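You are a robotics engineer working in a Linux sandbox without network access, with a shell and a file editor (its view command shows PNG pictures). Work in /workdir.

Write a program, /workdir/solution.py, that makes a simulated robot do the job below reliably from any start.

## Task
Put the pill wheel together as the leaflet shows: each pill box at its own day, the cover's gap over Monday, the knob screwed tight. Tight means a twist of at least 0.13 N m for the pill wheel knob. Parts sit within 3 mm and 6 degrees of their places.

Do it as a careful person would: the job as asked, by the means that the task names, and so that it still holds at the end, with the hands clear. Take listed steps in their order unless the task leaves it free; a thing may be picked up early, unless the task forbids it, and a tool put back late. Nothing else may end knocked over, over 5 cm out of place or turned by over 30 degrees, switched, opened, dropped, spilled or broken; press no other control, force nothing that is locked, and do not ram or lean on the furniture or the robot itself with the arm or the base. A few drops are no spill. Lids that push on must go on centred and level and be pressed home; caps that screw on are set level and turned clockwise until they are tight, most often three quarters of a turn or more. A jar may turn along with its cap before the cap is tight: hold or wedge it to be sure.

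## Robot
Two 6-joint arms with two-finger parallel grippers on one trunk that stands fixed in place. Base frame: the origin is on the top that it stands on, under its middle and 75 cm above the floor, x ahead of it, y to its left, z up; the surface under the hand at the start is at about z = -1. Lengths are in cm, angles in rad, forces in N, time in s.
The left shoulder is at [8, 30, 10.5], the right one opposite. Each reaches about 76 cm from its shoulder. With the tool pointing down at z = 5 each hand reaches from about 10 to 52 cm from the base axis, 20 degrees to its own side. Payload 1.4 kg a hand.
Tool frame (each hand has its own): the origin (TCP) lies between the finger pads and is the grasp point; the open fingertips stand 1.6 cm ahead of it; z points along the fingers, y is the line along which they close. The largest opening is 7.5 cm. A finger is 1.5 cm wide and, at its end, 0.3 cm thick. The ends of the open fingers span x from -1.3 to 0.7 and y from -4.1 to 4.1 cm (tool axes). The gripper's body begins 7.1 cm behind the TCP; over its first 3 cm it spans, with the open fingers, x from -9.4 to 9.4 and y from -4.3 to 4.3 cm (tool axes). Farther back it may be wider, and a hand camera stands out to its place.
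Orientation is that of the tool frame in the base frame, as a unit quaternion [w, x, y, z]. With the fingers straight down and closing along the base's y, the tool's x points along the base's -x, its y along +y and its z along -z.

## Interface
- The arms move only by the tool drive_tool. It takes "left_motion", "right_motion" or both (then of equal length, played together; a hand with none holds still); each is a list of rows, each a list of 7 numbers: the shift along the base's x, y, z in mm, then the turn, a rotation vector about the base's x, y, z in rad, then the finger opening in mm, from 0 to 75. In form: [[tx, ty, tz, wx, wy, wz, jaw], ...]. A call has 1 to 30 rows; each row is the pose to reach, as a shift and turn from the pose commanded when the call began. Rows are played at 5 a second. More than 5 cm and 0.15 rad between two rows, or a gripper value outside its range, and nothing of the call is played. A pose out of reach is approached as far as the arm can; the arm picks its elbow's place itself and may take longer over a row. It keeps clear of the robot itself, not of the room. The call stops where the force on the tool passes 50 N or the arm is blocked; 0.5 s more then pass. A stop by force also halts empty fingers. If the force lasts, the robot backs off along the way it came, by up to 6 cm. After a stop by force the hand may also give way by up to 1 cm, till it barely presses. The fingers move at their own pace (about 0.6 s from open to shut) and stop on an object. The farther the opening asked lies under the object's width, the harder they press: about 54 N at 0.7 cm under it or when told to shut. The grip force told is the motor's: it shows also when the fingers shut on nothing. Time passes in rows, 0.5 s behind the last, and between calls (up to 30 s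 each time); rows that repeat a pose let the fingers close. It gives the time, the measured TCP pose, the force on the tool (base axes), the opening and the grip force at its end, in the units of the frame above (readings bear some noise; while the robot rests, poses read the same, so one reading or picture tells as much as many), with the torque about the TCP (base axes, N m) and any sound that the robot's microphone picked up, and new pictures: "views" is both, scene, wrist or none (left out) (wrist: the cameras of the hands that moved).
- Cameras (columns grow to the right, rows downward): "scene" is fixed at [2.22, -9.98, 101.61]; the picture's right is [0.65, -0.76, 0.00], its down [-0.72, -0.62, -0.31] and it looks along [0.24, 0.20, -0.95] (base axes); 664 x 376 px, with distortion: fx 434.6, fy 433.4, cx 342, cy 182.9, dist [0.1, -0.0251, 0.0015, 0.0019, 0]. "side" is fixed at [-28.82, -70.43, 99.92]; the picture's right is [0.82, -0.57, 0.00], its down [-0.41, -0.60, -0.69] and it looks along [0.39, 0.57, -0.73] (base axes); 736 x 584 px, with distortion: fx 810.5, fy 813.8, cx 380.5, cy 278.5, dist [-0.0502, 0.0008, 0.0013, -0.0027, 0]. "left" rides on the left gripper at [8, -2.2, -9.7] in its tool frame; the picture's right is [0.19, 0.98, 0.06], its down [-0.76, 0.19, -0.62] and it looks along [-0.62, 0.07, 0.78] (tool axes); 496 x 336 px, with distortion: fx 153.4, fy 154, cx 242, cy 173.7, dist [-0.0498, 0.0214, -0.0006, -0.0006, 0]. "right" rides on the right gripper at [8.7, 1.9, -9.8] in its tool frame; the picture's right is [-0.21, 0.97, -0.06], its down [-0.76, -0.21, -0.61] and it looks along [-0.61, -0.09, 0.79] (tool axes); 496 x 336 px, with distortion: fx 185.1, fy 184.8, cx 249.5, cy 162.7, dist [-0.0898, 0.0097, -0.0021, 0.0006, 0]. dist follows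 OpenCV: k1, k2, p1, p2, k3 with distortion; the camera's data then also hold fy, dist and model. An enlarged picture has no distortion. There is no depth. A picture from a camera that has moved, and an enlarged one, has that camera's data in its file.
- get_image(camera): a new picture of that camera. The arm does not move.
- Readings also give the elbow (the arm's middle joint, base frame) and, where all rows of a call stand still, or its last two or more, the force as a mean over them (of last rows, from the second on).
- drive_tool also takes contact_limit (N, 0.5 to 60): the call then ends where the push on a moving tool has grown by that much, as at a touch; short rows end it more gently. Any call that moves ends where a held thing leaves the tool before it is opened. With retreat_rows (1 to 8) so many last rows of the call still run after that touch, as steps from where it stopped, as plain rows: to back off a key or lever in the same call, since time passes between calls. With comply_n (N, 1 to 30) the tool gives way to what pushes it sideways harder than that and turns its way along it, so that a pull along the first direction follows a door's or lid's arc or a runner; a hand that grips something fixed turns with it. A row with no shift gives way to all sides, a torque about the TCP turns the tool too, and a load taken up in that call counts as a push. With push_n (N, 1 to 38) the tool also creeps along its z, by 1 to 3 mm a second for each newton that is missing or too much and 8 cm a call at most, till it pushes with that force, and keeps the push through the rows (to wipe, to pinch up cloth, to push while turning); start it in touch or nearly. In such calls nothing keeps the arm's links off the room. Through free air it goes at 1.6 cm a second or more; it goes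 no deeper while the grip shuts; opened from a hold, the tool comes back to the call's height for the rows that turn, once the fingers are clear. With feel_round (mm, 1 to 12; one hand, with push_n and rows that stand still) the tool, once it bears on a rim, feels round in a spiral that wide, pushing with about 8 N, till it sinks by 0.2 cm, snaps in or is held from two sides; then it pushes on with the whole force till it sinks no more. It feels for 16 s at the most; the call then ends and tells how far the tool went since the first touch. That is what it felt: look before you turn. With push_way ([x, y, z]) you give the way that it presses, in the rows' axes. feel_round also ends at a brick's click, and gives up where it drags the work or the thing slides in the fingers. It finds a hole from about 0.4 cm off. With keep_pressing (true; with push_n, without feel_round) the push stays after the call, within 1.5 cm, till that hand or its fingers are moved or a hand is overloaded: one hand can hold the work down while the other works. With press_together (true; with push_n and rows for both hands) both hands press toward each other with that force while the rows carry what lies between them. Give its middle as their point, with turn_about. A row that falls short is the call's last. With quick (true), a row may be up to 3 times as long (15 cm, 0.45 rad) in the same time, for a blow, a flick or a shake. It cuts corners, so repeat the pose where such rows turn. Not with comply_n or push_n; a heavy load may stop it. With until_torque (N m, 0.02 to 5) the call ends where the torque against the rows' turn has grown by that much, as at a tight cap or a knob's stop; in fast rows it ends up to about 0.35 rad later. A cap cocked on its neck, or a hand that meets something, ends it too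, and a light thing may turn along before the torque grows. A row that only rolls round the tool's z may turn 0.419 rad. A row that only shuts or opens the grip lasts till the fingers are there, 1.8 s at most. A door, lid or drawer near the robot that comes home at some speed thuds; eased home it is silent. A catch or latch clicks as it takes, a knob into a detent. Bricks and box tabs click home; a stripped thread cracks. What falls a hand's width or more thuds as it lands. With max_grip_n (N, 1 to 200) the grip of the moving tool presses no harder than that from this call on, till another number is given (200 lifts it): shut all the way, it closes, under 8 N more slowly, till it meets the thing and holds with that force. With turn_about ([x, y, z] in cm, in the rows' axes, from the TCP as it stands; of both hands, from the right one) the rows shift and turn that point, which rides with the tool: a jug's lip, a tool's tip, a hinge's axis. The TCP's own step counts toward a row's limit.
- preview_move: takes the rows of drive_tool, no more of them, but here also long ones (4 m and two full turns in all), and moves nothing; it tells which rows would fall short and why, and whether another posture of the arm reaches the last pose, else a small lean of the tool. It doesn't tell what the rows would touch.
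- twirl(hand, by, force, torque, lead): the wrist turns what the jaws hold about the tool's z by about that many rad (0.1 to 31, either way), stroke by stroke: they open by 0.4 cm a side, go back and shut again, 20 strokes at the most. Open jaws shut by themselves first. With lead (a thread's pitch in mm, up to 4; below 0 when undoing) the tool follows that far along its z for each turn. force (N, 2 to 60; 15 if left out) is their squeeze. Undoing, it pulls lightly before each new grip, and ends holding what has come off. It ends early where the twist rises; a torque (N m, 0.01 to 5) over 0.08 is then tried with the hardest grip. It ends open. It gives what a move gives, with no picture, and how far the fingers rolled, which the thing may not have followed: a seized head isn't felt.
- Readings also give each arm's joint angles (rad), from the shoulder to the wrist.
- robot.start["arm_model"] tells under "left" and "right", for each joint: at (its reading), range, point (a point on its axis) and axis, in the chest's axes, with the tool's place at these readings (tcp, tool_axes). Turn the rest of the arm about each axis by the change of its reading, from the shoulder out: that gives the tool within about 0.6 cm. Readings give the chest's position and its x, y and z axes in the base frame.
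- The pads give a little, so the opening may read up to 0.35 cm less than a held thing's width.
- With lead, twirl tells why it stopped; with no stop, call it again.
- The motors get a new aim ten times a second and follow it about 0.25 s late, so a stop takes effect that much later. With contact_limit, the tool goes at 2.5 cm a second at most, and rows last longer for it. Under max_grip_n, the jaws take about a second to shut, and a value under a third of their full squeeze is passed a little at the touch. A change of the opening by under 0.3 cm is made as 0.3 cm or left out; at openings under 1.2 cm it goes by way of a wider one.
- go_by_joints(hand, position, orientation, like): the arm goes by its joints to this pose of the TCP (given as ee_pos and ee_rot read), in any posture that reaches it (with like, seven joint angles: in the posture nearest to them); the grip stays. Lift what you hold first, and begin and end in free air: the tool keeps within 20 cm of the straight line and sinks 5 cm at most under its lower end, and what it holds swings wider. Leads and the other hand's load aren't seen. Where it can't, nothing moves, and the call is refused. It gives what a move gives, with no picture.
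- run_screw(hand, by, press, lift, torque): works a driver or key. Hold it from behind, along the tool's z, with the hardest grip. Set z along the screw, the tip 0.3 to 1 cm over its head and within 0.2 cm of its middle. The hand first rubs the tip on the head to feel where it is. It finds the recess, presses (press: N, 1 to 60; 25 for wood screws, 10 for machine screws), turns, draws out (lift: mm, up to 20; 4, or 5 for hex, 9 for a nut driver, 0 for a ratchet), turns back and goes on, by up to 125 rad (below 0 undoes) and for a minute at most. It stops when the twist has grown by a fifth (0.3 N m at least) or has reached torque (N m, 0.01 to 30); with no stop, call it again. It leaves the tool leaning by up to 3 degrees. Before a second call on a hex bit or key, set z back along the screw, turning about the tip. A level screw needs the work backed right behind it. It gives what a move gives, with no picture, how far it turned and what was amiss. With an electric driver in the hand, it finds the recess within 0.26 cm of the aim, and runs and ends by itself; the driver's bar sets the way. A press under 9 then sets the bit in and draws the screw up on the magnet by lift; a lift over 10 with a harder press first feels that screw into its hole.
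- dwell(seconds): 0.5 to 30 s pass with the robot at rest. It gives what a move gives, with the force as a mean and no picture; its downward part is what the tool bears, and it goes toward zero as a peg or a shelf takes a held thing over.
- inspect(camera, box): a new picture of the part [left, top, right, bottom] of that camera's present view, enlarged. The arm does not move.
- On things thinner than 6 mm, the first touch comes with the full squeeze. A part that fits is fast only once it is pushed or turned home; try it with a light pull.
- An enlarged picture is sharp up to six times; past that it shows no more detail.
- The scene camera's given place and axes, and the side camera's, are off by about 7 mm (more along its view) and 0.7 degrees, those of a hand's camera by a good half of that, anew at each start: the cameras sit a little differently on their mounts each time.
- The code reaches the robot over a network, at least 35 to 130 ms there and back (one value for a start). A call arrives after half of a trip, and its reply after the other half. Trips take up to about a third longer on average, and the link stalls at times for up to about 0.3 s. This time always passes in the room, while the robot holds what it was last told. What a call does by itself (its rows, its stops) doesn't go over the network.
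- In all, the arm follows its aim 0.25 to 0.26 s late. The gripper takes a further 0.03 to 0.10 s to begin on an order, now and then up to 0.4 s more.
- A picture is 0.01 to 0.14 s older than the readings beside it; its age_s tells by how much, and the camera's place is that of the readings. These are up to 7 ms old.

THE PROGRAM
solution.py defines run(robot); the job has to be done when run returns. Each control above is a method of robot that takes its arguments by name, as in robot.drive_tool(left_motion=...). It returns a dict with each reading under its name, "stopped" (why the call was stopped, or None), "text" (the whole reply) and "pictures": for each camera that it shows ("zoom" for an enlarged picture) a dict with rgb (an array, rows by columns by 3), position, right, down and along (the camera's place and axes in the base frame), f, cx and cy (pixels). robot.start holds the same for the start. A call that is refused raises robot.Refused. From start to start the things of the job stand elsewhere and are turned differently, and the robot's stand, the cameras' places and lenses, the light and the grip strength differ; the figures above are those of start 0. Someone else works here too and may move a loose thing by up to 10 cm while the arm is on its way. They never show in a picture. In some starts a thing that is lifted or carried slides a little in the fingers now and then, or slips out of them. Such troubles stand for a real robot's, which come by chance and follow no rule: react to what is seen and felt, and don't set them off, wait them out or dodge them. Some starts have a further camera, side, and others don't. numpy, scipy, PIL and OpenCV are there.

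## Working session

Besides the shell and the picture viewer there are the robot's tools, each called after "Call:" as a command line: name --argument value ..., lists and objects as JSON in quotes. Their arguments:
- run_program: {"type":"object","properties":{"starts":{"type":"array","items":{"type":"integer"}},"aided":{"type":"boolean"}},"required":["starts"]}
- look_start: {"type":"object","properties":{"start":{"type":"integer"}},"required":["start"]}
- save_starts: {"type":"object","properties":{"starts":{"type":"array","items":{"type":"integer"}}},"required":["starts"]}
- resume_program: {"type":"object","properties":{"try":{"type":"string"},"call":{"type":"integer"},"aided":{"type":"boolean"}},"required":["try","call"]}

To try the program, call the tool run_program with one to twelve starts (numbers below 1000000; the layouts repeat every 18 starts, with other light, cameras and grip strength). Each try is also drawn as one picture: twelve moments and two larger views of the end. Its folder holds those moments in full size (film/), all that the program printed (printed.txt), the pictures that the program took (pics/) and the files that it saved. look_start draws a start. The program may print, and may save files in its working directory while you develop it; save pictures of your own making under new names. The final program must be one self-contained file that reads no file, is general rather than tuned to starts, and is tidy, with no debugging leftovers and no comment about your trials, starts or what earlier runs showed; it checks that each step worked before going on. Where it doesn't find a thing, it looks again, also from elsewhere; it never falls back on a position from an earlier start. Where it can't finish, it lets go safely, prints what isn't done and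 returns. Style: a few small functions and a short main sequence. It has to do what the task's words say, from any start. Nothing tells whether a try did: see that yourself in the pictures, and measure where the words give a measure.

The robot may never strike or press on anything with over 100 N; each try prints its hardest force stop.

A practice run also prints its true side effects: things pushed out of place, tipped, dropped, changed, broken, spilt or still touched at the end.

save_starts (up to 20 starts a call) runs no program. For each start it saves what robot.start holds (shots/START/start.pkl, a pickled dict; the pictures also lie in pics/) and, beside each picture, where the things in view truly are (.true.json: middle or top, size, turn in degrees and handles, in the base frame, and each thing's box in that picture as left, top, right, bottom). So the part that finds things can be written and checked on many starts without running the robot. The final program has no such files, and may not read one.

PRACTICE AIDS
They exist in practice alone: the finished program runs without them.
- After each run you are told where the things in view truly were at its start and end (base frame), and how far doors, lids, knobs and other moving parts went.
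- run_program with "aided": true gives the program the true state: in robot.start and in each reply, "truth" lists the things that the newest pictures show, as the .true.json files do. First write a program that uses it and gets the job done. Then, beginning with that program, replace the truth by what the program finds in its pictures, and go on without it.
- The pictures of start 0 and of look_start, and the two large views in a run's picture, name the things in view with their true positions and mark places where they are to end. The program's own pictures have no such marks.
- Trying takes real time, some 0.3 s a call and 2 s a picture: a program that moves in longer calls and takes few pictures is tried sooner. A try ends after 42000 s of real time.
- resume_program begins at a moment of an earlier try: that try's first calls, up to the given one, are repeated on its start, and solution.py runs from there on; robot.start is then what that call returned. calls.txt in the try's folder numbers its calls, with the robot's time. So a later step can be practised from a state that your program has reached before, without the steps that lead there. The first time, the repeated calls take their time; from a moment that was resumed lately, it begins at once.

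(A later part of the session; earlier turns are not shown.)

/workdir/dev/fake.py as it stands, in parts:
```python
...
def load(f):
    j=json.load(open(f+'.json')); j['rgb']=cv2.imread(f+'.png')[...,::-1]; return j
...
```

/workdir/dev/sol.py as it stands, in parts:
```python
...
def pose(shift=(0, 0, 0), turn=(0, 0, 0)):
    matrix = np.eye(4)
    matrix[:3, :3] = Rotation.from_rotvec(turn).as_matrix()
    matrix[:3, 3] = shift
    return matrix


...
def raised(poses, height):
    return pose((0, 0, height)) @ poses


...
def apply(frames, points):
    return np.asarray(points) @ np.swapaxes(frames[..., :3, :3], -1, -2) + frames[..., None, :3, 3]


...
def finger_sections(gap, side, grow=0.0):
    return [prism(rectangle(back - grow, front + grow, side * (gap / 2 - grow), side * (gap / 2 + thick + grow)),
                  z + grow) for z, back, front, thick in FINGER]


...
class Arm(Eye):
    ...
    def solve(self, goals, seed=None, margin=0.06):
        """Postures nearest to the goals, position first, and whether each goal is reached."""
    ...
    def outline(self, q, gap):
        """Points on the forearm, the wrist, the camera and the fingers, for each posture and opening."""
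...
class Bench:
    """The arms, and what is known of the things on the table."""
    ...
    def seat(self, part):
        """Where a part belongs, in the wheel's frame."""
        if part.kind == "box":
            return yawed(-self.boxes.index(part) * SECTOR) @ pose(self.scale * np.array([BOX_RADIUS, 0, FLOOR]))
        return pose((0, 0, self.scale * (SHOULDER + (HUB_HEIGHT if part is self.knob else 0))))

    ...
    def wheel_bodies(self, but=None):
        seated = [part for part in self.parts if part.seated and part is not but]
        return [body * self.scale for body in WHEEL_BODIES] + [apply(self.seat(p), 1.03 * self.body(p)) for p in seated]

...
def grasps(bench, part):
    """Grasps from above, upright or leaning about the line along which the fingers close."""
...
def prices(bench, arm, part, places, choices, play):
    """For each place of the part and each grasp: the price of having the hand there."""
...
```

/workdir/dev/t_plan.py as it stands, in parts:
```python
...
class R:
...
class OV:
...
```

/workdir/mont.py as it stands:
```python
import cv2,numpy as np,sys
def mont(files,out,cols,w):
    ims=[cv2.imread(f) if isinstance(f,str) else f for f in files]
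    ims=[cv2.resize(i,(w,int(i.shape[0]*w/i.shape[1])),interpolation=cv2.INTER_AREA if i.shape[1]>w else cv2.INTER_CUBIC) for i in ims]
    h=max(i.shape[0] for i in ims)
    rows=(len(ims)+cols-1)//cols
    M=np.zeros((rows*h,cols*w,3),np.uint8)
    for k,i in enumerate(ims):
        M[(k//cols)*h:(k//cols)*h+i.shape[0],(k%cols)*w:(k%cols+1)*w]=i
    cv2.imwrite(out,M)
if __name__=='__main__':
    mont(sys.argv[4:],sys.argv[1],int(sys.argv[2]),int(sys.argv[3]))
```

```bash
cd /workdir && grep -i "kno\|SURVEY" runs/039_start306/log.txt | cut -c1-200 | head -14; echo; grep -v "see [lrs]\|  wheel\|INSERTED\|preview\|friction\|mount" runs/039_start137/log.txt | cut -c1-210 | head -60
```

```text
[65 143s] SURVEY wheel (32.9 3.7) (-101.0) dia (19.74) Mo(40.6 -26.5 -78.9) Tu(28.2 35.0 92.6) We(38.0 24.3 166.5) Th(22.7 27.2 60.7) Fr(20.6 37.5 -176.1) Sa(29.2 -11.8 -0.1) Su(38.7 -12.9 -42.4) co(2
[378 606s] SETBACK plan the knob is nowhere in sight share 0.96
[402 656s] SURVEY wheel (32.9 3.7) (-101.0) dia (19.74) kn?
[402 656s] SETBACK plan the knob is nowhere in sight share 0.92
[428 715s] SURVEY wheel (32.9 3.7) (-101.0) dia (19.74) kn?
[428 715s] SETBACK plan the knob is nowhere in sight share 0.92
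[454 777s] SURVEY wheel (32.9 3.7) (-101.0) dia (19.74) kn?
[454 777s] SETBACK plan the knob is nowhere in sight share 0.92
[480 840s] SURVEY wheel (32.9 3.7) (-101.0) dia (19.74) kn?
[480 840s] SETBACK plan the knob is nowhere in sight share 0.92
[506 898s] SURVEY wheel (32.9 3.7) (-101.0) dia (19.74) kn?
[506 898s] SETBACK plan the knob is nowhere in sight share 0.92
[532 957s] SURVEY wheel (32.9 3.7) (-101.0) dia (19.74) kn?
[532 957s] SETBACK plan the knob is nowhere in sight share 0.92

[36 79s] calib resid max (2.7) at 5 of 89 rms (0.64)
[36 79s] calib ['(-0 3 4 -40 -19 -82)', '(14 -5 3 -41 30 -35)'] table (-0.03) dia (18.09) wheel (40.5 -14.2) (-20.5)
[46 79s] SURVEY wheel (40.5 -14.2) (-20.5) dia (18.09) Mo(32.5 7.2 -6.6) Tu(20.2 -15.8 12.6) We(64.5 -31.6 -178.0) Th(14.4 -0.2 94.2) Fr(6.5 12.4 -55.9) Sa(31.3 -2.8 -145.5) Su(28.5 -36.5 92.2) co(41.9 -55.6 87
[47 79s] PLAN Monday box right from (32.5 7.2 -0.0) lean (0) w (4.0) to (38.9 -18.6 1.3) True
[62 126s]   picked gap 3.93 grip 15.6 hold (-0.1 -0.1 -0.3 -0.4 -0.4 0.1)
[76 144s] LOWER Mon (7.3) (0.5 0.1 -0.4 -1.6 -1.0 -0.5) aim (0.0 0.0) cam (-2 -8 13) L (24)
[80 148s] SEATED Monday box (1.0 0.8 -2.6 -1.7 -1.2 -0.8)
[81 148s] PLAN Tuesday box right from (20.2 -15.8 -0.0) lean (0) w (4.0) to (35.7 -15.6 1.5) True
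[90 165s]   picked gap 3.93 grip 16.2 hold (-1.2 -0.3 -1.5 -0.2 -0.2 -0.2)
[102 182s] LOWER Tue (6.3) (0.5 0.6 0.6 1.1 -2.3 -0.2) aim (0.0 -0.0) cam (-2 -8 12) L (21)
[106 186s] SEATED Tuesday box (0.2 0.1 -1.4 -2.6 -1.3 -0.2)
[107 186s] PLAN Wednesday box right from (64.5 -31.6 -0.0) lean (30) w (5.0) to (40.0 -32.0 -0.0) False
[122 211s]   picked gap 4.88 grip 15.7 hold (2.2 0.4 0.0 0.0 0.1 0.0)
[128 222s] PLAN Wednesday box right from (40.0 -32.1 -0.3) lean (20) w (4.0) to (36.2 -11.5 1.4) True
[136 236s]   picked gap 3.89 grip 16.3 hold (-1.0 -0.0 -0.7 0.2 0.1 -0.3)
[150 252s] LOWER Wed (6.8) (0.5 -0.1 0.1 2.8 -1.2 -0.9) aim (0.0 -0.0) cam (2 11 9) L (27)
[154 257s] SEATED Wednesday box (0.6 -0.5 -0.4 1.9 -1.6 -0.6)
[155 257s] PLAN Thursday box left from (14.4 -0.2 -0.0) lean (0) w (5.0) to (22.0 4.0 -0.0) False
[168 285s]   picked gap 4.88 grip 16.2 hold (0.5 -0.1 -1.1 -0.0 0.3 0.0)
[174 294s] PLAN Thursday box right from (21.9 4.1 -0.4) lean (0) w (4.0) to (39.9 -9.3 1.5) True
[186 319s]   picked gap 3.93 grip 16.2 hold (-0.6 -0.1 -1.9 -0.3 -0.1 -0.1)
[218 362s] LOWER Thu (-10.7) (6.8 -5.9 17.6 -0.6 -0.4 -0.1) aim (-0.0 0.0) cam (2 9 13) L (62)
[218 362s] SETBACK insert the Thursday box does not go into its seat share 0.91
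[229 370s] SURVEY wheel (40.4 -14.2) (-20.4) dia (18.09) Th(39.8 -8.9 95.5) Fr(6.5 12.4 -55.9) Sa(31.3 -2.8 -145.5) Su(28.5 -36.6 92.2) co(41.9 -55.6 87.6) kn(48.7 -38.0 -4.8)
[236 396s] PLAN Thursday box right from (22.4 4.2 0.0) lean (10) w (4.0) to (40.0 -9.5 1.3) True
[245 408s]   picked gap 3.93 grip 16.0 hold (-0.8 -0.1 -0.1 -0.2 -0.4 -0.0)
[263 430s] LOWER Thu (6.7) (0.0 0.1 0.2 1.3 0.7 -0.6) aim (-0.0 0.0) cam (2 9 12) L (28)
[267 434s] SEATED Thursday box (1.1 -0.5 -1.1 4.0 -1.2 -1.1)
[268 434s] PLAN Friday box left from (6.5 12.4 -0.0) lean (30) w (4.0) to (43.7 -11.0 1.5) True
[276 455s] !! drive_tool None ["left hand out of reach, approached as far as the arm can: row 6 (row 6: the arm would meet the robot's body; short by 0.3 cm and 0.0 rad)"]
[276 455s] SETBACK pick the left arm was stopped: left hand out of reach, approached as far as the arm can share 0.99
[290 470s] SURVEY wheel (40.4 -14.3) (-20.3) dia (18.09) Fr(6.5 12.4 -55.9) Sa(31.3 -2.8 -145.5) Su(28.5 -36.6 92.2) co(41.9 -55.6 87.5) kn(48.7 -38.0 -4.4)
[291 470s] PLAN Friday box left from (6.5 12.4 -0.0) lean (30) w (4.0) to (24.0 16.0 -0.0) False
[294 489s] !! drive_tool None ["left hand out of reach, approached as far as the arm can: row 5 (row 5: the arm would meet the robot's body; short by 0.4 cm and 0.0 rad)"]
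[294 489s] SETBACK pick the left arm was stopped: left hand out of reach, approached as far as the arm can share 0.93
[307 500s] SURVEY wheel (40.4 -14.3) (-20.3) dia (18.09) Fr(6.5 12.4 -55.9) Sa(31.3 -2.8 -145.5) Su(28.5 -36.6 92.2) co(41.9 -55.6 87.6) kn(48.7 -38.0 -4.3)
[308 500s] PLAN Friday box left from (6.5 12.4 -0.0) lean (40) w (4.0) to (43.8 -11.0 1.3) True
[315 527s] !! drive_tool None ["left hand out of reach, approached as far as the arm can: row 3 (row 3: the arm would meet the robot's body; short by 0.7 cm and 0.0 rad)"]
[315 527s] SETBACK pick the left arm was stopped: left hand out of reach, approached as far as the arm can share 0.91
[329 542s] SURVEY wheel (40.4 -14.3) (-20.3) dia (18.09) Fr(6.5 12.4 -55.9) Sa(31.3 -2.8 -145.5) Su(28.5 -36.6 92.2) co(41.9 -55.6 87.5) kn(48.7 -38.0 -4.1)
[330 542s] PLAN Friday box left from (6.5 12.4 -0.0) lean (20) w (5.0) to (22.0 4.0 -0.0) False
[337 569s] !! drive_tool None ["left hand out of reach, approached as far as the arm can: row 1 (row 1: the arm would meet the robot's body; short by 0.6 cm and 0.017 rad)"]
[337 569s] SETBACK pick the left arm was stopped: left hand out of reach, approached as far as the arm can share 0.98
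[351 587s] SURVEY wheel (40.4 -14.3) (-20.3) dia (18.09) Fr(6.5 12.4 -55.9) Sa(31.3 -2.8 -145.5) Su(28.5 -36.6 92.2) co(41.9 -55.6 87.5) kn(48.7 -38.0 -4.3)
[352 587s] PLAN Friday box left from (6.5 12.4 -0.0) lean (30) w (4.0) to (43.8 -11.0 1.3) True
[358 613s] !! drive_tool None ["left hand out of reach, approached as far as the arm can: row 5 (row 5: the arm would meet the robot's body; short by 0.5 cm and 0.0 rad)"]
[358 613s] SETBACK pick the left arm was stopped: left hand out of reach, approached as far as the arm can share 0.99
[372 628s] SURVEY wheel (40.4 -14.3) (-20.3) dia (18.09) Fr(6.5 12.4 -55.9) Sa(31.3 -2.8 -145.5) Su(28.5 -36.6 92.2) co(41.9 -55.6 87.6) kn(48.7 -38.0 -4.3)
[373 628s] PLAN Friday box left from (6.5 12.4 -0.0) lean (0) w (5.0) to (24.0 16.0 -0.0) False
[381 654s]   picked gap 4.88 grip 16.5 hold (0.7 0.6 -2.1 0.4 -0.0 0.1)
[387 664s] PLAN Friday box right from (23.9 16.2 -0.5) lean (10) w (4.0) to (43.8 -11.0 1.3) True
[404 698s]   picked gap 3.89 grip 16.2 hold (0.4 -0.1 -1.6 -0.7 0.6 -0.0)
[414 711s] LOWER Fri (6.3) (-0.5 0.1 0.6 -0.7 1.7 -0.4) aim (0.0 -0.0) cam (-2 -10 11) L (27)
[418 715s] SEATED Friday box (0.1 2.3 0.3 -0.6 -1.6 3.8)
[419 715s] PLAN Saturday box right from (31.3 -2.8 -0.0) lean (0) w (4.0) to (44.7 -14.9 1.5) True
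[428 733s]   picked gap 3.93 grip 16.0 hold (0.4 -0.3 -0.3 0.0 0.1 0.0)
[441 751s] LOWER Sat (4.9) (-0.6 0.9 2.0 0.2 1.4 -0.5) aim (0.0 0.0) cam (-2 -8 13) L (27)
[445 755s] SEATED Saturday box (-0.2 0.1 -0.0 -0.6 -0.3 -0.3)
[446 755s] PLAN Sunday box right from (28.5 -36.6 -0.0) lean (0) w (4.0) to (28.0 -36.0 -0.0) False
[454 770s]   picked gap 3.93 grip 16.0 hold (-0.8 -0.1 -2.1 -0.3 -0.8 0.0)
```

```bash
cd /workdir && awk -F'[[ ]' '$2>=186 && $2<=236' runs/039_start137/log.txt | grep -v "see s" | cut -c1-170; awk '$1>=187 && $1<=219' runs/039_start137/joints.txt | cut -c1-140 | head -12; grep -v "see [lrs]\|  wheel\|INSERTED\|preview\|friction\|mount\|picked" runs/039_start137/log.txt | awk -F'[[ ]' '$2>454' | cut -c1-190
```

```text
[186 319s]   see r Thu 1.00 d (0.2 -0.4 0.1 0.2 0.2 0.2) z (1.23)
[186 319s]   picked gap 3.93 grip 16.2 hold (-0.6 -0.1 -1.9 -0.3 -0.1 -0.1)
[188 322s]   see r Thu 0.79 d (4.3 0.2 -1.2 -2.4 4.0 -1.3) seat (17.5 -2.5 44.4 4.0 2.4 -1.2)
[189 322s]   wheel 0.89 d (-0.8 -0.5 0.3 0.1 0.1 0.3) load (18.0 -3.6 44.0 3.9 2.5 -1.5)
[194 330s]   see r Thu 0.76 d (0.3 -0.4 -0.4 -0.3 0.6 -0.2) seat (4.6 0.0 16.7 0.5 -0.8 -0.1)
[195 330s]   wheel 0.88 d (1.7 -2.8 -1.0 -0.4 -0.1 -0.4) load (7.2 1.8 18.1 0.5 -1.2 0.3)
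[206 346s]   wheel 0.91 d (0.1 -0.1 0.8 0.0 -0.2 0.0) load (4.7 -1.1 18.6 -0.1 -0.3 -0.0)
[218 362s]   wheel 0.91 d (-0.6 -0.4 -1.1 -0.1 0.2 0.1) load (6.8 -5.9 17.6 -0.6 -0.4 -0.1)
[218 362s] LOWER Thu (-10.7) (6.8 -5.9 17.6 -0.6 -0.4 -0.1) aim (-0.0 0.0) cam (2 9 13) L (62)
[218 362s] SETBACK insert the Thursday box does not go into its seat share 0.91
[223 370s]   wheel 0.94 d (0.6 -2.3 -0.7 0.3 -0.3 -2.5)
[229 370s] SURVEY wheel (40.4 -14.2) (-20.4) dia (18.09) Th(39.8 -8.9 95.5) Fr(6.5 12.4 -55.9) Sa(31.3 -2.8 -145.5) Su(28.5 -36.6 92.2) co(41.9 -55.6 87.6) kn(48.7 -38.0 
[235 396s]   see r Thu 0.96 d (4.5 2.1 0.3 0.4 1.1 0.4) z (0.03)
[236 396s] PLAN Thursday box right from (22.4 4.2 0.0) lean (10) w (4.0) to (40.0 -9.5 1.3) True
187 r 11 moved (-513.4 136.8 -417.6 268.6 38.5 -64.9) lead (1.2 24.4 -34.4 7.6 2.2 -11.5) F (-6.0 -3.7 -1.4) (0.01 0.03 -0.05)
190 r 11 moved (-32.4 -159.6 353.2 -286.0 -31.0 -58.9) lead (-10.1 -2.2 19.5 -15.9 5.1 -13.4) F (5.3 4.5 4.6) (-0.08 0.08 -0.04)
191 r 4 moved (-0.2 1.4 0.3 -1.2 2.7 -0.1) lead (-11.7 22.7 21.0 -16.3 24.0 -14.6) F (2.0 2.8 6.9) (-0.08 0.08 -0.02)
192 r 4 moved (-0.8 0.1 0.1 -0.4 0.3 -0.2) lead (-12.6 24.3 22.7 -17.0 25.5 -15.6) F (1.5 2.9 6.8) (-0.12 0.02 -0.04)
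193 r 4 moved (-0.7 0.8 -0.2 0.2 -0.2 0.3) lead (-13.7 25.3 24.7 -18.2 27.4 -17.1) F (-1.3 2.3 5.9) (-0.12 0.03 -0.04)
196 r 5 moved (1.4 -1.0 -2.5 -0.8 7.0 1.8) lead (-3.9 7.5 1.0 -18.5 44.3 -4.3) F (-3.2 -0.9 2.6) (0.00 0.14 0.00)
197 r 4 moved (-0.5 -0.3 -0.2 0.1 3.9 3.1) lead (-2.0 6.8 -1.3 1.6 45.9 -5.6) F (-2.8 -0.3 1.1) (-0.02 0.01 0.05)
198 r 4 moved (0.8 0.5 -1.1 0.8 1.8 -0.3) lead (-3.3 6.0 -0.4 1.0 44.2 -2.1) F (-3.0 -0.6 0.7) (0.03 0.02 0.02)
199 r 4 moved (-0.3 -0.0 0.0 0.0 0.1 -0.1) lead (-2.1 6.5 -1.5 1.7 45.6 -2.3) F (-3.6 0.0 1.2) (0.01 0.04 0.01)
200 r 4 moved (0.6 -0.6 1.0 -0.7 1.5 0.2) lead (-3.1 7.1 -2.5 2.5 43.4 -2.6) F (-1.0 1.7 0.8) (-0.05 0.07 0.03)
201 r 4 moved (-0.4 0.6 -1.3 0.4 1.4 -0.1) lead (-2.1 6.0 -0.2 1.3 43.2 -2.4) F (-2.5 0.0 0.5) (-0.01 0.02 -0.02)
202 r 4 moved (0.6 -0.2 0.0 -0.2 1.8 0.1) lead (-3.1 6.8 -1.5 1.9 40.6 -2.6) F (-2.6 -0.2 1.0) (-0.02 0.06 0.03)
[460 782s] PLAN Sunday box right from (27.7 -36.1 -0.5) lean (0) w (4.0) to (42.6 -18.3 1.5) True
[481 813s] LOWER Sun (2.8) (0.1 -0.4 4.1 -1.6 1.8 0.6) aim (0.0 0.0) cam (-2 -9 12) L (26)
[491 824s] LOWER Sun (-2.9) (0.6 2.5 9.8 -0.6 -0.4 -0.8) aim (0.4 1.9) cam (-2 -9 12) L (36)
[499 832s] LOWER Sun (-1.2) (0.1 -0.4 8.0 2.7 -0.4 -0.5) aim (0.0 -0.5) cam (-2 -9 12) L (36)
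[511 845s] LOWER Sun (-4.1) (0.4 1.0 11.0 0.1 0.2 -0.2) aim (0.3 -0.2) cam (-2 -8 13) L (46)
[522 856s] LOWER Sun (-1.7) (-1.2 -1.3 8.6 -0.0 0.7 -0.2) aim (-0.9 -0.2) cam (-2 -8 13) L (39)
[534 870s] LOWER Sun (-2.7) (1.1 -0.1 9.6 0.5 -0.2 0.0) aim (0.6 -1.6) cam (-2 -8 13) L (42)
[554 894s] LOWER Sun (-4.6) (-0.3 0.4 11.5 3.2 0.1 -0.8) aim (-0.3 1.1) cam (-2 -8 13) L (49)
[569 910s] LOWER Sun (-1.4) (-1.9 -4.0 8.3 0.1 0.8 -0.3) aim (-1.2 -3.7) cam (-2 -7 13) L (42)
[570 912s] SETBACK insert the Sunday box does not go into its seat share 0.86
[578 920s] SURVEY wheel (40.4 -14.2) (-20.3) dia (18.09) Su(42.4 -18.3 -58.7) co(41.9 -55.6 87.6) kn(48.7 -38.0 -4.2)
[585 941s] PLAN Sunday box right from (29.7 -30.1 -0.3) lean (20) w (4.0) to (42.9 -18.3 1.3) True
[608 972s] LOWER Sun (6.4) (-0.6 -0.4 0.5 -0.5 0.4 1.1) aim (0.0 0.0) cam (-2 -11 9) L (20)
[612 976s] SEATED Sunday box (-0.8 0.4 0.3 1.6 0.8 0.2)
[617 979s] SETBACK see_part the Wednesday box is not where it should be share 0.20
[624 985s] SETBACK see_part the Wednesday box is not where it should be share 0.33
[624 985s] MISPLACED ['Wednesday box'] (-2.2 0.7 -0.9 0.6 1.8 0.0) (0.6 1.8 1.8 -0.3 3.0 -0.2) (1.5 -2.1 0.4 1.9 -1.8 -1.0) (2.1 -3.2 -2.2 0.1 0.8 -0.4) (3.9 -0.3 -2.8 -0.8 0.5 -0.1) (2.2 2.
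[625 985s] PLAN Wednesday box right from (36.4 -11.3 1.4) lean (10) w (4.0) to (36.4 -11.6 1.4) True
[627 990s] SETBACK see_part the Wednesday box is not where it should be share 0.40
[634 998s] SETBACK see_part the Wednesday box is not where it should be share 0.37
[637 998s] SETBACK see_part the Wednesday box is not where it should be share 0.24
[639 998s] SETBACK see_part the cover is not where it should be share 0.39
[644 1032s] SETBACK see_part the cover is not where it should be share 0.34
[648 1052s] SETBACK see_part the cover is not where it should be share 0.36
[650 1052s] SETBACK see_part the cover is not where it should be share 0.19
[652 1052s] SETBACK see_part the cover is not where it should be share 0.07
[656 1089s] SURVEY wheel (40.4 -14.2) (-20.3) dia (18.09) We(37.0 -11.9 -165.9) co(41.9 -55.6 87.6) kn(48.7 -38.0 -4.4)
[662 1102s] SETBACK see_part the Wednesday box is not where it should be share 0.44
[669 1108s] SETBACK see_part the Wednesday box is not where it should be share 0.30
[669 1108s] MISPLACED ['Wednesday box'] (-0.6 1.0 -1.4 1.6 2.4 -0.6) (1.2 2.9 1.1 -0.5 4.2 -0.8) (-7.6 -0.2 6.0 0.3 0.0 47.0) (0.1 -1.6 -2.0 0.2 1.0 -0.5) (0.9 -0.2 -2.3 0.8 0.5 1.0) (1.2 0.
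[670 1108s] PLAN Wednesday box left from (37.0 -11.9 2.0) lean (20) w (3.2) to (26.0 0.0 1.4) True
[676 1132s] SETBACK see_part the Wednesday box is not where it should be share 0.30
[684 1146s] SETBACK see_part the Wednesday box is not where it should be share 0.46
[687 1146s] SETBACK see_part the Wednesday box is not where it should be share 0.16
[689 1146s] SETBACK see_part the cover is not where it should be share 0.39
[694 1179s] SETBACK see_part the cover is not where it should be share 0.32
[698 1199s] SETBACK see_part the cover is not where it should be share 0.30
[700 1199s] SETBACK see_part the cover is not where it should be share 0.19
[702 1199s] SETBACK see_part the cover is not where it should be share 0.12
[706 1235s] SURVEY wheel (40.4 -14.2) (-20.3) dia (18.09) We(37.0 -11.9 -166.2) co(41.9 -55.6 87.6) kn(48.7 -38.0 -4.3)
[712 1249s] SETBACK see_part the Wednesday box is not where it should be share 0.38
[719 1255s] SETBACK see_part the Wednesday box is not where it should be share 0.43
[719 1255s] MISPLACED ['Wednesday box'] (-0.9 -0.7 -0.6 0.4 1.8 0.0) (1.5 1.8 1.8 -0.5 4.5 -0.9) (-7.1 -0.6 6.0 0.2 -0.0 46.6) (1.2 -1.2 -2.0 0.4 0.8 -0.3) (2.2 0.2 -3.3 -0.8 0.6 -0.5) (1.5 
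[720 1255s] PLAN Wednesday box left from (37.0 -11.9 2.0) lean (20) w (3.2) to (26.0 0.0 1.4) True
[726 1278s] SETBACK see_part the Wednesday box is not where it should be share 0.26
[734 1292s] SETBACK see_part the Wednesday box is not where it should be share 0.39
[737 1292s] SETBACK see_part the Wednesday box is not where it should be share 0.23
[739 1292s] SETBACK see_part the cover is not where it should be share 0.39
[744 1327s] SETBACK see_part the cover is not where it should be share 0.34
[748 1348s] SETBACK see_part the cover is not where it should be share 0.30
[750 1348s] SETBACK see_part the cover is not where it should be share 0.19
[752 1348s] SETBACK see_part the cover is not where it should be share 0.05
[756 1383s] SURVEY wheel (40.4 -14.2) (-20.3) dia (18.09) We(37.0 -11.9 -166.0) co(41.9 -55.6 87.6) kn(48.7 -38.0 -4.2)
[762 1396s] SETBACK see_part the Wednesday box is not where it should be share 0.36
[770 1403s] SETBACK see_part the Wednesday box is not where it should be share 0.48
[770 1403s] MISPLACED ['Tuesday box', 'Wednesday box'] (1.0 -1.3 -0.7 -0.5 -1.0 -0.6) (5.0 2.7 5.3 -0.2 1.8 0.6) (-7.3 -0.2 5.8 0.2 0.0 46.8) (0.8 -0.9 -2.5 0.4 0.8 -0.4) (1.6 0.1 -3.7 -0.7 
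[771 1403s] PLAN Tuesday box right from (35.5 -16.1 1.9) lean (10) w (4.0) to (35.9 -15.6 1.4) True
[814 1465s] LOWER Tue (-4.2) (1.4 3.6 11.1 -2.5 0.8 0.1) aim (0.0 -0.0) cam (-2 -5 15) L (47)
[844 1505s] LOWER Tue (0.4) (-0.3 -0.6 6.5 -2.4 -2.6 0.7) aim (-0.6 -1.4) cam (-3 -6 15) L (38)
[854 1516s] LOWER Tue (5.0) (0.1 0.1 1.9 -1.6 -1.8 0.4) aim (0.0 -0.5) cam (-2 -6 14) L (37)
[859 1521s] PLAN Tuesday box right from (35.7 -14.0 1.9) lean (0) w (4.0) to (35.8 -14.5 1.4) True
[862 1530s] SEATED Tuesday box (-0.9 1.4 0.6 0.9 0.3 -1.3)
[863 1530s] PLAN Wednesday box right from (37.0 -11.9 2.0) lean (0) w (3.2) to (30.0 -30.0 1.4) True
[865 1536s] SETBACK see_part the Wednesday box is not where it should be share 0.14
[872 1543s] SETBACK see_part the Wednesday box is not where it should be share 0.50
[876 1543s] SURVEY wheel (40.7 -13.3) (-23.1) dia (18.09) We(37.0 -9.8 126.5) co(41.9 -55.6 87.6) kn(48.7 -38.0 -4.4)
[889 1568s] MISPLACED ['Wednesday box'] (0.8 1.2 -3.4 0.6 1.2 0.3) (0.6 1.5 -2.3 0.3 -0.1 -0.2) (6.1 0.8 7.8 0.6 -1.0 -17.4) (-1.5 -0.1 -3.6 0.9 1.0 -0.8) (-0.5 -0.4 -4.5 2.5 0.7 2.5) (0.5 -
[890 1568s] PLAN Wednesday box right from (36.2 -10.1 2.2) lean (10) w (3.2) to (24.0 16.0 1.4) True
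[900 1588s] !! drive_tool stopped in row 6 (right hand): the held thing left the tool; the commanded pose is now the measured one ['stopped in row 6 (right hand): the held thing left the too
[900 1588s] SETBACK install the right arm was stopped: stopped in row 6 (right hand): the held thing left the tool; the commanded pose is now the measured one share 0.94
[911 1604s] SETBACK see_part the Wednesday box is not where it should be share 0.38
[915 1604s] SURVEY wheel (40.7 -13.3) (-23.1) dia (18.09) We(30.5 -2.9 -119.5) co(41.9 -55.6 87.5) kn(48.7 -38.0 -4.3)
[921 1623s] SETBACK see_part the Wednesday box is not where it should be share 0.11
[928 1629s] SETBACK see_part the Wednesday box is not where it should be share 0.13
[928 1629s] MISPLACED ['Wednesday box'] (-0.4 2.1 -1.8 0.2 1.5 0.5) (-0.5 2.0 -1.2 0.1 0.2 -0.3) (94.7 -25.0 -14.7 0.3 -0.2 96.1) (-0.8 -2.5 -2.3 0.5 0.9 -0.3) (1.3 -1.2 -2.8 2.4 0.6 2.4) (2
[929 1629s] PLAN Wednesday box left from (30.5 -2.9 -0.0) lean (0) w (3.2) to (26.0 0.0 1.4) True
[945 1666s] !! drive_tool stopped in row 5 (left hand): the held thing left the tool; the commanded pose is now the measured one ['stopped in row 5 (left hand): the held thing left the tool;
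[945 1666s] SETBACK install the left arm was stopped: stopped in row 5 (left hand): the held thing left the tool; the commanded pose is now the measured one share 0.76
[956 1681s] SETBACK see_part the Wednesday box is not where it should be share 0.26
[961 1681s] SURVEY wheel (40.7 -13.3) (-23.1) dia (18.09) We(31.5 -3.6 123.2) co(41.9 -55.6 87.6) kn(48.7 -38.0 -4.2)
[967 1705s] SETBACK see_part the Wednesday box is not where it should be share 0.09
[974 1711s] SETBACK see_part the Wednesday box is not where it should be share 0.01
[974 1711s] MISPLACED ['Wednesday box'] (1.2 1.9 -1.2 0.2 -0.5 -0.3) (-0.3 2.4 -1.3 0.3 0.1 -0.3) (82.5 -24.9 -15.0 0.3 0.2 -21.3) (-1.2 -2.4 -2.6 0.6 0.8 -0.4) (1.3 -2.7 -3.6 -1.0 0.9 -0.7)
[975 1711s] PLAN Wednesday box right from (31.5 -3.6 -0.0) lean (0) w (3.2) to (24.0 16.0 1.4) True
[1004 1760s] SURVEY wheel (40.7 -13.2) (-22.7) dia (18.09) We(24.8 14.0 86.9) co(41.9 -55.6 87.6) kn(48.7 -38.0 -4.4)
[1005 1760s] PLAN Wednesday box right from (24.8 14.0 -0.0) lean (0) w (4.0) to (36.8 -10.4 1.4) True
[1010 1780s] !! drive_tool None ['right hand out of reach, approached as far as the arm can: row 1 (row 1: joint 4 at its end (1 is at the shoulder); short by 0.5 cm and 0.0 rad)']
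[1010 1780s] SETBACK pick the right arm was stopped: right hand out of reach, approached as far as the arm can share 0.96
[1014 1794s] END real 1950
```

```bash
cd /workdir && F=runs/039_start137/fit; python3 mont.py v/a.jpg 4 420 $F/{186,188,194,195,218,267,481,499,554,612,614,617}.jpg; awk -F'[[ ]' '$2>=468 && $2<=512' runs/039_start137/log.txt | grep -v "see s" | cut -c1-150
```

```text
[469 799s]   see r Sun 0.91 d (0.7 -0.5 0.2 -0.1 -0.3 -0.1) z (1.13)
[469 799s]   picked gap 3.93 grip 16.2 hold (-0.7 -0.4 -1.2 0.4 -0.2 0.0)
[471 803s]   see r Sun 0.84 d (-2.0 -1.4 -0.4 -2.4 4.2 0.2) seat (18.7 -2.7 43.7 -5.0 0.3 0.9)
[472 803s]   wheel 0.90 d (1.0 -0.0 -2.5 -0.7 0.7 0.1) load (18.5 -4.6 45.8 -4.0 0.6 0.8)
[474 806s]   see r Sun 0.78 d (1.4 0.9 -0.8 1.0 0.5 0.7) seat (0.4 2.1 10.3 -0.1 1.3 0.7)
[475 806s]   wheel 0.93 d (-0.2 1.8 1.3 0.4 -0.4 0.1) load (2.0 1.6 9.2 -0.7 1.2 0.6)
[478 810s]   wheel 0.93 d (0.6 -0.9 -0.3 -0.1 0.0 -0.1) load (-0.9 0.5 9.1 -0.8 2.0 0.6)
[481 813s]   wheel 0.91 d (-0.2 -0.4 -0.4 -0.1 0.1 -0.0) load (0.1 -0.4 4.1 -1.6 1.8 0.6)
[481 813s] LOWER Sun (2.8) (0.1 -0.4 4.1 -1.6 1.8 0.6) aim (0.0 0.0) cam (-2 -9 12) L (26)
[484 817s]   see r Sun 0.87 d (-4.9 -2.1 3.6 -0.5 0.0 -0.9) seat (-1.2 -3.1 14.5 -0.6 -0.3 -0.7)
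[485 817s]   wheel 0.91 d (-0.2 0.6 0.3 0.0 -0.3 0.2) load (-0.6 -3.2 14.1 -0.8 -0.2 -0.8)
[489 821s]   wheel 0.93 d (0.0 0.1 0.4 0.3 -0.1 -0.1) load (0.8 3.5 13.5 0.3 -0.6 -0.8)
[491 824s]   wheel 0.91 d (0.5 -0.4 -0.6 -0.1 0.0 -0.1) load (0.6 2.5 9.8 -0.6 -0.4 -0.8)
[491 824s] LOWER Sun (-2.9) (0.6 2.5 9.8 -0.6 -0.4 -0.8) aim (0.4 1.9) cam (-2 -9 12) L (36)
[494 828s]   see r Sun 0.84 d (-2.2 -1.6 -0.6 0.8 -2.3 -0.6) seat (0.3 -4.0 11.9 2.3 -0.3 -0.6)
[495 828s]   wheel 0.95 d (0.4 -0.9 0.6 -0.1 0.1 -0.2) load (-0.6 -3.9 11.3 2.5 -0.3 -0.5)
[497 830s]   wheel 0.92 d (0.2 0.1 -0.1 0.1 -0.2 0.0) load (0.2 0.3 10.8 3.0 -0.6 -0.4)
[499 832s]   wheel 0.92 d (-0.3 0.2 -0.7 -0.1 0.2 0.0) load (0.1 -0.4 8.0 2.7 -0.4 -0.5)
[499 832s] LOWER Sun (-1.2) (0.1 -0.4 8.0 2.7 -0.4 -0.5) aim (0.0 -0.5) cam (-2 -9 12) L (36)
[502 836s]   see r Sun 0.83 d (0.1 0.1 -0.0 0.2 0.1 -0.1) seat (-1.0 -1.1 13.8 -0.0 0.2 0.0)
[503 836s]   wheel 0.93 d (-1.5 0.8 0.7 -0.2 0.1 0.3) load (0.5 -0.6 13.1 0.2 0.2 -0.3)
[507 840s]   wheel 0.92 d (0.7 0.1 0.1 0.2 -0.1 -0.1) load (0.3 0.1 12.9 0.3 0.3 -0.3)
[511 845s]   wheel 0.91 d (0.4 -0.4 -0.7 -0.0 -0.1 -0.1) load (0.4 1.0 11.0 0.1 0.2 -0.2)
[511 845s] LOWER Sun (-4.1) (0.4 1.0 11.0 0.1 0.2 -0.2) aim (0.3 -0.2) cam (-2 -8 13) L (46)
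```

View /workdir/v/a.jpg

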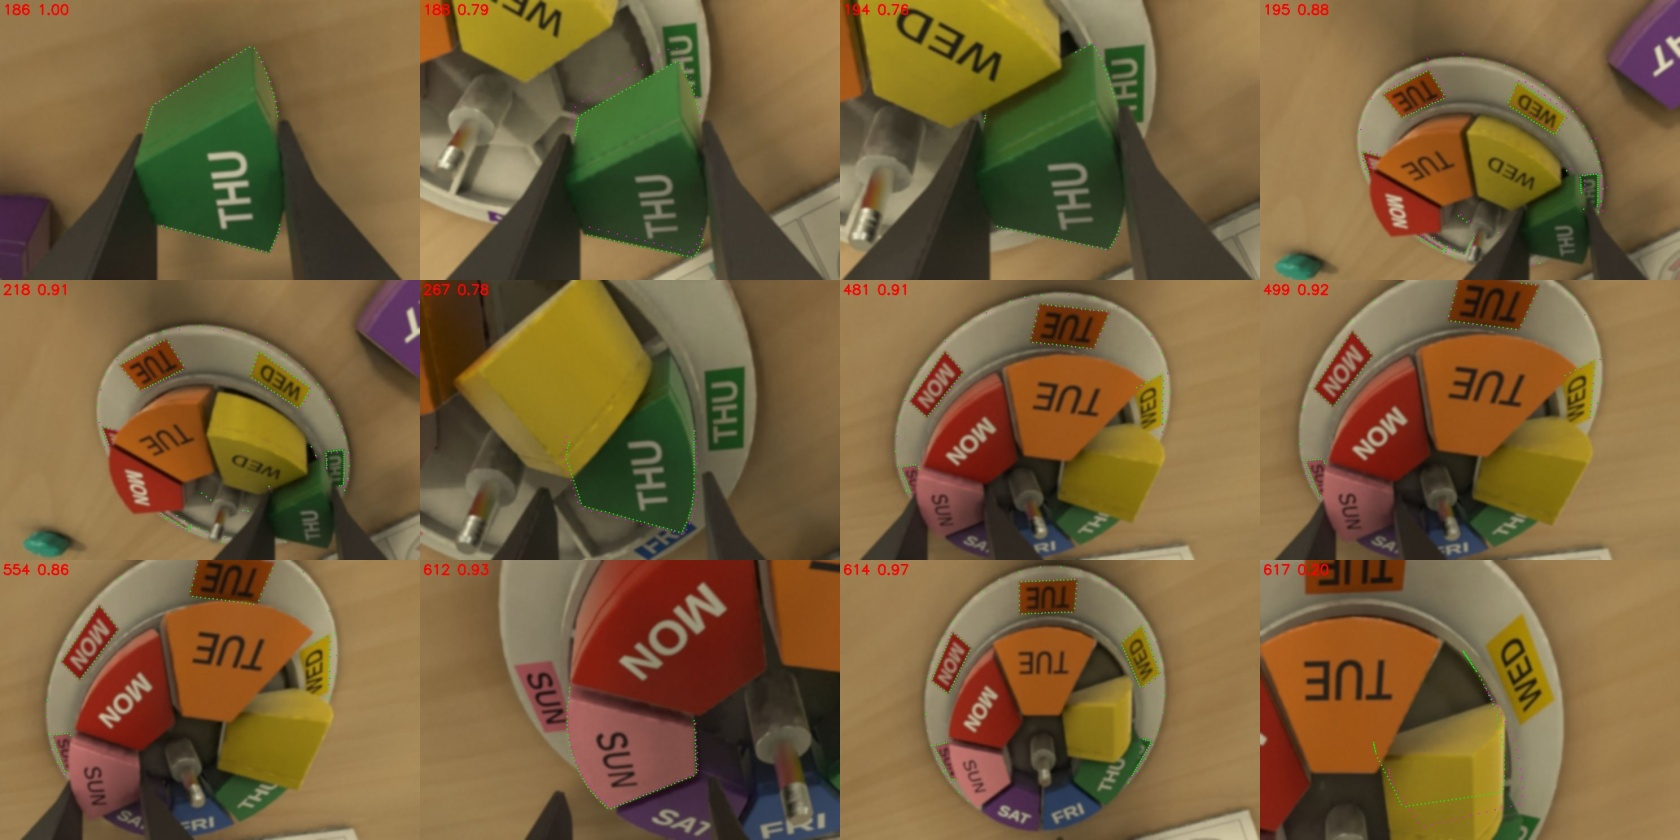

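```bash
cd /workdir/dev && cat > t_fing.py <<'E'
from t_plan import *
def bench_of(f):
    S=pickle.load(open(f,'rb')); r=R(); r.start={**S['start'],'pictures':{c:{**p,'rgb':np.zeros(p['rgb'],np.uint8)} for c,p in S['pics'].items()}}
    b=Bench(r); vars(b).update(S['bench']); b.scene.mount=S['scene']; b.overview=OV()
    for p,d in zip(b.parts,S['parts']): vars(p).update(d)
    for a,d,l in zip(b.arms,S['arms'],S['loads']): vars(a).update(d); a.load=next((p for p in b.parts if p.name==l),None)
    return b
def room(bench,part,hold,gap):
    tool = raised(bench.seat(part),0.2) @ inv(hold)
    points = apply(tool, np.vstack([np.linspace(*finger_sections(gap, side)[:2], 25).reshape(-1, 3) for side in (1, -1)]))
    planes = [ConvexHull(body).equations for body in bench.wheel_bodies(part)]
    return min((points @ p[:, :3].T + p[:, 3]).max(1).min() for p in planes)
if __name__=='__main__':
    import re
    rows=[]
    for run in sorted(glob.glob('../runs/03[019]_*')):
        n=0
        for l in open(run+'/log.txt'):
            if 'LOWER' in l: n+=1
            if 'PLAN' in l: n=0
            if 'INSERTED' in l:
                c=int(l[1:].split()[0]); b=bench_of(f'{run}/fit/state{c:03d}.pkl'); a=next(a for a in b.arms if a.load)
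                rows.append((round(room(b,a.load,a.hold,a.gap),2),run[8:11]+run[17:],a.load.name[:3],n))
    rows.sort(); print(len(rows),np.percentile([r[0] for r in rows],[1,5,25,50,75]).round(2)); print(*[f'{a} {b} {c} {d};' for a,b,c,d in rows[:25]]); print('many tries',*[f'{a} {b} {c} {d};' for a,b,c,d in rows if d>2])
    b=bench_of('../runs/039_start137/fit/state460.pkl'); p=b.boxes[6]
    print([round(float(room(b,p,inv(g.pose),g.width-.08)),2) for g in grasps(b,p)[:11]])
    for c,nx in ((267,290),(290,307),(307,329),(329,351),(351,372),(372,386)):
        b=bench_of(f'../runs/039_start137/fit/state{c}.pkl'); p=b.boxes[4]; i=bench_of(f'../runs/039_start137/fit/state{nx}.pkl').boxes[4].tried[-1]; g=grasps(b,p)[i%66]; a=b.arms[0]
        q=a.solve((p.pose@g.pose)[None])[0]; pts=a.outline(q,g.width+1.4)[0]; d=norm(pts[:,:2],axis=1); e=norm(pts[9:,:2]-a.foot,axis=1)
        print(i,q.round(2),'mast',d.min().round(1),d.argmin(),pts[d.argmin()].round(1),'foot',e.min().round(1),e.argmin()+9,pts[9+e.argmin()].round(1),prices(b,a,p,p.pose[None],[g],1.4))
E
python3 t_fing.py; cd ..; ls runs/039_start306/pics | sed -n 1,60p | tr '\n' ' ' | cut -c1-300; sed -n 1,45p runs/039_start306/log.txt | grep -v "  wheel" | cut -c1-130 | tail -16
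```

```text
290 [0.09 0.16 0.28 0.4  0.65]
0.06 031126 Sun 4; 0.08 039308 Sat 1; 0.09 031130 Sat 1; 0.09 039135 Sun 4; 0.09 039308 Fri 1; 0.1 030111 Tue 1; 0.1 031133 Tue 2; 0.11 03046 Wed 1; 0.11 039300 Thu 4; 0.13 030116 Wed 1; 0.14 030116 Sun 1; 0.14 039300 Fri 1; 0.14 039301 Sun 1; 0.15 031128 Fri 1; 0.16 039135 Wed 1; 0.17 039137 Sat 1; 0.17 039300 Wed 2; 0.18 031131 Thu 1; 0.18 03146 Thu 2; 0.18 039302 Thu 4; 0.19 030101 Wed 1; 0.19 030116 Fri 1; 0.19 031128 Sat 1; 0.19 031137 Tue 1; 0.19 039309 Wed 1;
many tries 0.06 031126 Sun 4; 0.09 039135 Sun 4; 0.11 039300 Thu 4; 0.18 039302 Thu 4; 0.26 03042 Fri 3; 0.27 031130 Sun 5; 0.28 039137 Tue 3; 0.32 03050 Thu 4; 0.32 031127 Wed 3; 0.43 039304 Fri 3; 0.48 039302 kno 7; 0.49 039305 Wed 4; 0.67 03146 kno 5; 0.77 03050 kno 5; 0.91 03042 kno 7;
000_left.json 000_left.png 000_right.json 000_right.png 000_scene.json 000_scene.png 000_side.json 000_side.png 012_zoom.json 012_zoom.png 013_zoom.json 013_zoom.png 014_zoom.json 014_zoom.png 017_zoom.json 017_zoom.png 018_zoom.json 018_zoom.png 020_zoom.json 020_zoom.png 023_zoom.json 023_zoom.png
[47 76s]   see s cov 1.00 d (1.6 -1.6 -4.3 -0.3 -0.2 -92.4) z (-0.43)
[65 143s] SURVEY wheel (32.9 3.7) (-101.0) dia (19.74) Mo(40.6 -26.5 -78.9) Tu(28.2 35.0 92.6) We(38.0 24.3 166.5) Th(22.7 27.2 60
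[66 143s] PLAN Monday box right from (40.6 -26.5 -0.7) lean (0) w (4.4) to (40.0 -26.0 -0.7) False
[70 158s]   see r Mon 0.93 d (-0.0 -1.3 -7.1 -0.2 -0.1 0.1) z (-0.71)
[74 163s]   see r Mon 0.96 d (-0.3 0.6 0.1 -0.2 0.2 -0.1) z (-0.70)
[79 171s]   see r Mon 0.93 d (-0.1 -0.5 0.5 0.2 0.3 -0.3) z (0.48)
[79 171s]   picked gap 4.28 grip 15.9 hold (1.5 0.0 0.2 0.0 0.4 0.2)
[84 181s]   see r Mon 0.95 d (-0.2 -2.9 -6.2 -0.6 0.5 -3.8) z (-0.62)
[85 181s] !! preview_move None ['right hand would fall short: row 1 (row 1: joint 6 at its end (1 is at the shoulder); short by 3.
[85 181s] PLAN Monday box right from (40.0 -26.3 -1.3) lean (0) w (4.4) to (27.8 4.7 0.8) True
[88 189s]   see r Mon 0.96 d (0.4 -4.9 -1.0 0.7 -0.7 -0.1) z (-0.72)
[90 191s]   see r Mon 0.96 d (-0.2 1.3 0.0 0.3 0.0 0.0) z (-0.71)
[94 197s]   see r Mon 0.99 d (-0.8 0.2 -0.0 0.1 -0.5 0.6) z (0.41)
[94 197s]   picked gap 4.28 grip 16.5 hold (0.8 0.4 -1.9 -0.7 0.6 -0.4)
[97 205s]   see r Mon 0.94 d (0.1 0.0 -0.0 0.2 -0.3 -0.2) seat (14.2 -0.0 50.7 -1.1 0.3 -0.6)
[100 208s]   see r Mon 1.00 d (-0.1 0.0 0.0 0.2 0.2 0.1) seat (-0.9 0.2 14.0 -0.3 -0.9 0.2)Traceback (most recent call last):
  File "/workdir/dev/t_fing.py", line 25, in <module>
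    b=bench_of('../runs/039_start137/fit/state460.pkl'); p=b.boxes[6]
  File "/workdir/dev/t_fing.py", line 3, in bench_of
    S=pickle.load(open(f,'rb')); r=R(); r.start={**S['start'],'pictures':{c:{**p,'rgb':np.zeros(p['rgb'],np.uint8)} for c,p in S['pics'].items()}}
                  ~~~~^^^^^^^^
FileNotFoundError: [Errno 2] No such file or directory: '../runs/039_start137/fit/state460.pkl'
```

```bash
cd /workdir/dev && sed -i 's/state460/state459/' t_fing.py && python3 t_fing.py | tail -7; cd ..; python3 - <<'E'
import json,glob
o=[]
for f in sorted(glob.glob('runs/039_start306/pics/0[0-9][0-9]_zoom.json')):
    j=json.load(open(f)); o.append((f[-13:-10],round(j['f']),[round(x) for x in j['position']]))
print([x for x in o if 36<int(x[0])<68])
E
```

```text
[0.17, 0.31, 0.35, 0.37, 0.37, 0.27, 0.09, -0.08, -0.24, -0.62, -0.73]
13 [[ 1.27 -0.47  2.55  0.9   1.07 -1.24]] mast 7.6 86 [ 5.2  5.5 13. ] foot 10.4 17 [ 8.2 19.8 24.9] [[1.65265853]]
8 [[ 0.82 -0.32  2.65  0.9   1.05  1.39]] mast 8.5 27 [ 5.4  6.6 17.3] foot 9.9 86 [12.4 22.5  3.5] [[0.19382074]]
12 [[ 1.09 -0.46  2.59  0.92  0.88 -1.43]] mast 9.3 86 [ 6.6  6.5 13.7] foot 10.2 161 [ 9.2 20.3  9.8] [[0.20329594]]
29 [[ 2.15 -0.37  2.59  0.94  1.92 -1.51]] mast 8.3 85 [2.2 8.  8.9] foot 10.1 150 [-0.5 22.2  5.5] [[0.22882836]]
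13 [[ 1.27 -0.47  2.55  0.9   1.07 -1.24]] mast 7.6 86 [ 5.2  5.5 13. ] foot 10.4 17 [ 8.2 19.8 24.9] [[1.65258621]]
38 [[ 1.38 -0.19  2.36  0.97  1.57  0.85]] mast 7.8 24 [ 7.5  2.4 17.6] foot 13.2 85 [ 8.4 17.1  8.9] [[1.57198752]]
[('038', 293, [24, -3, 23]), ('041', 306, [27, -6, 22]), ('045', 1781, [26, -10, 105]), ('046', 375, [26, -10, 105]), ('047', 3516, [26, -10, 105]), ('049', 3509, [26, -10, 105]), ('050', 3488, [26, -10, 105]), ('051', 3495, [26, -10, 105]), ('052', 3516, [26, -10, 105]), ('054', 3488, [26, -10, 105]), ('055', 3495, [26, -10, 105]), ('056', 3488, [26, -10, 105]), ('058', 3488, [26, -10, 105]), ('059', 3495, [26, -10, 105]), ('061', 3544, [26, -10, 105]), ('065', 375, [26, -10, 105])]
```

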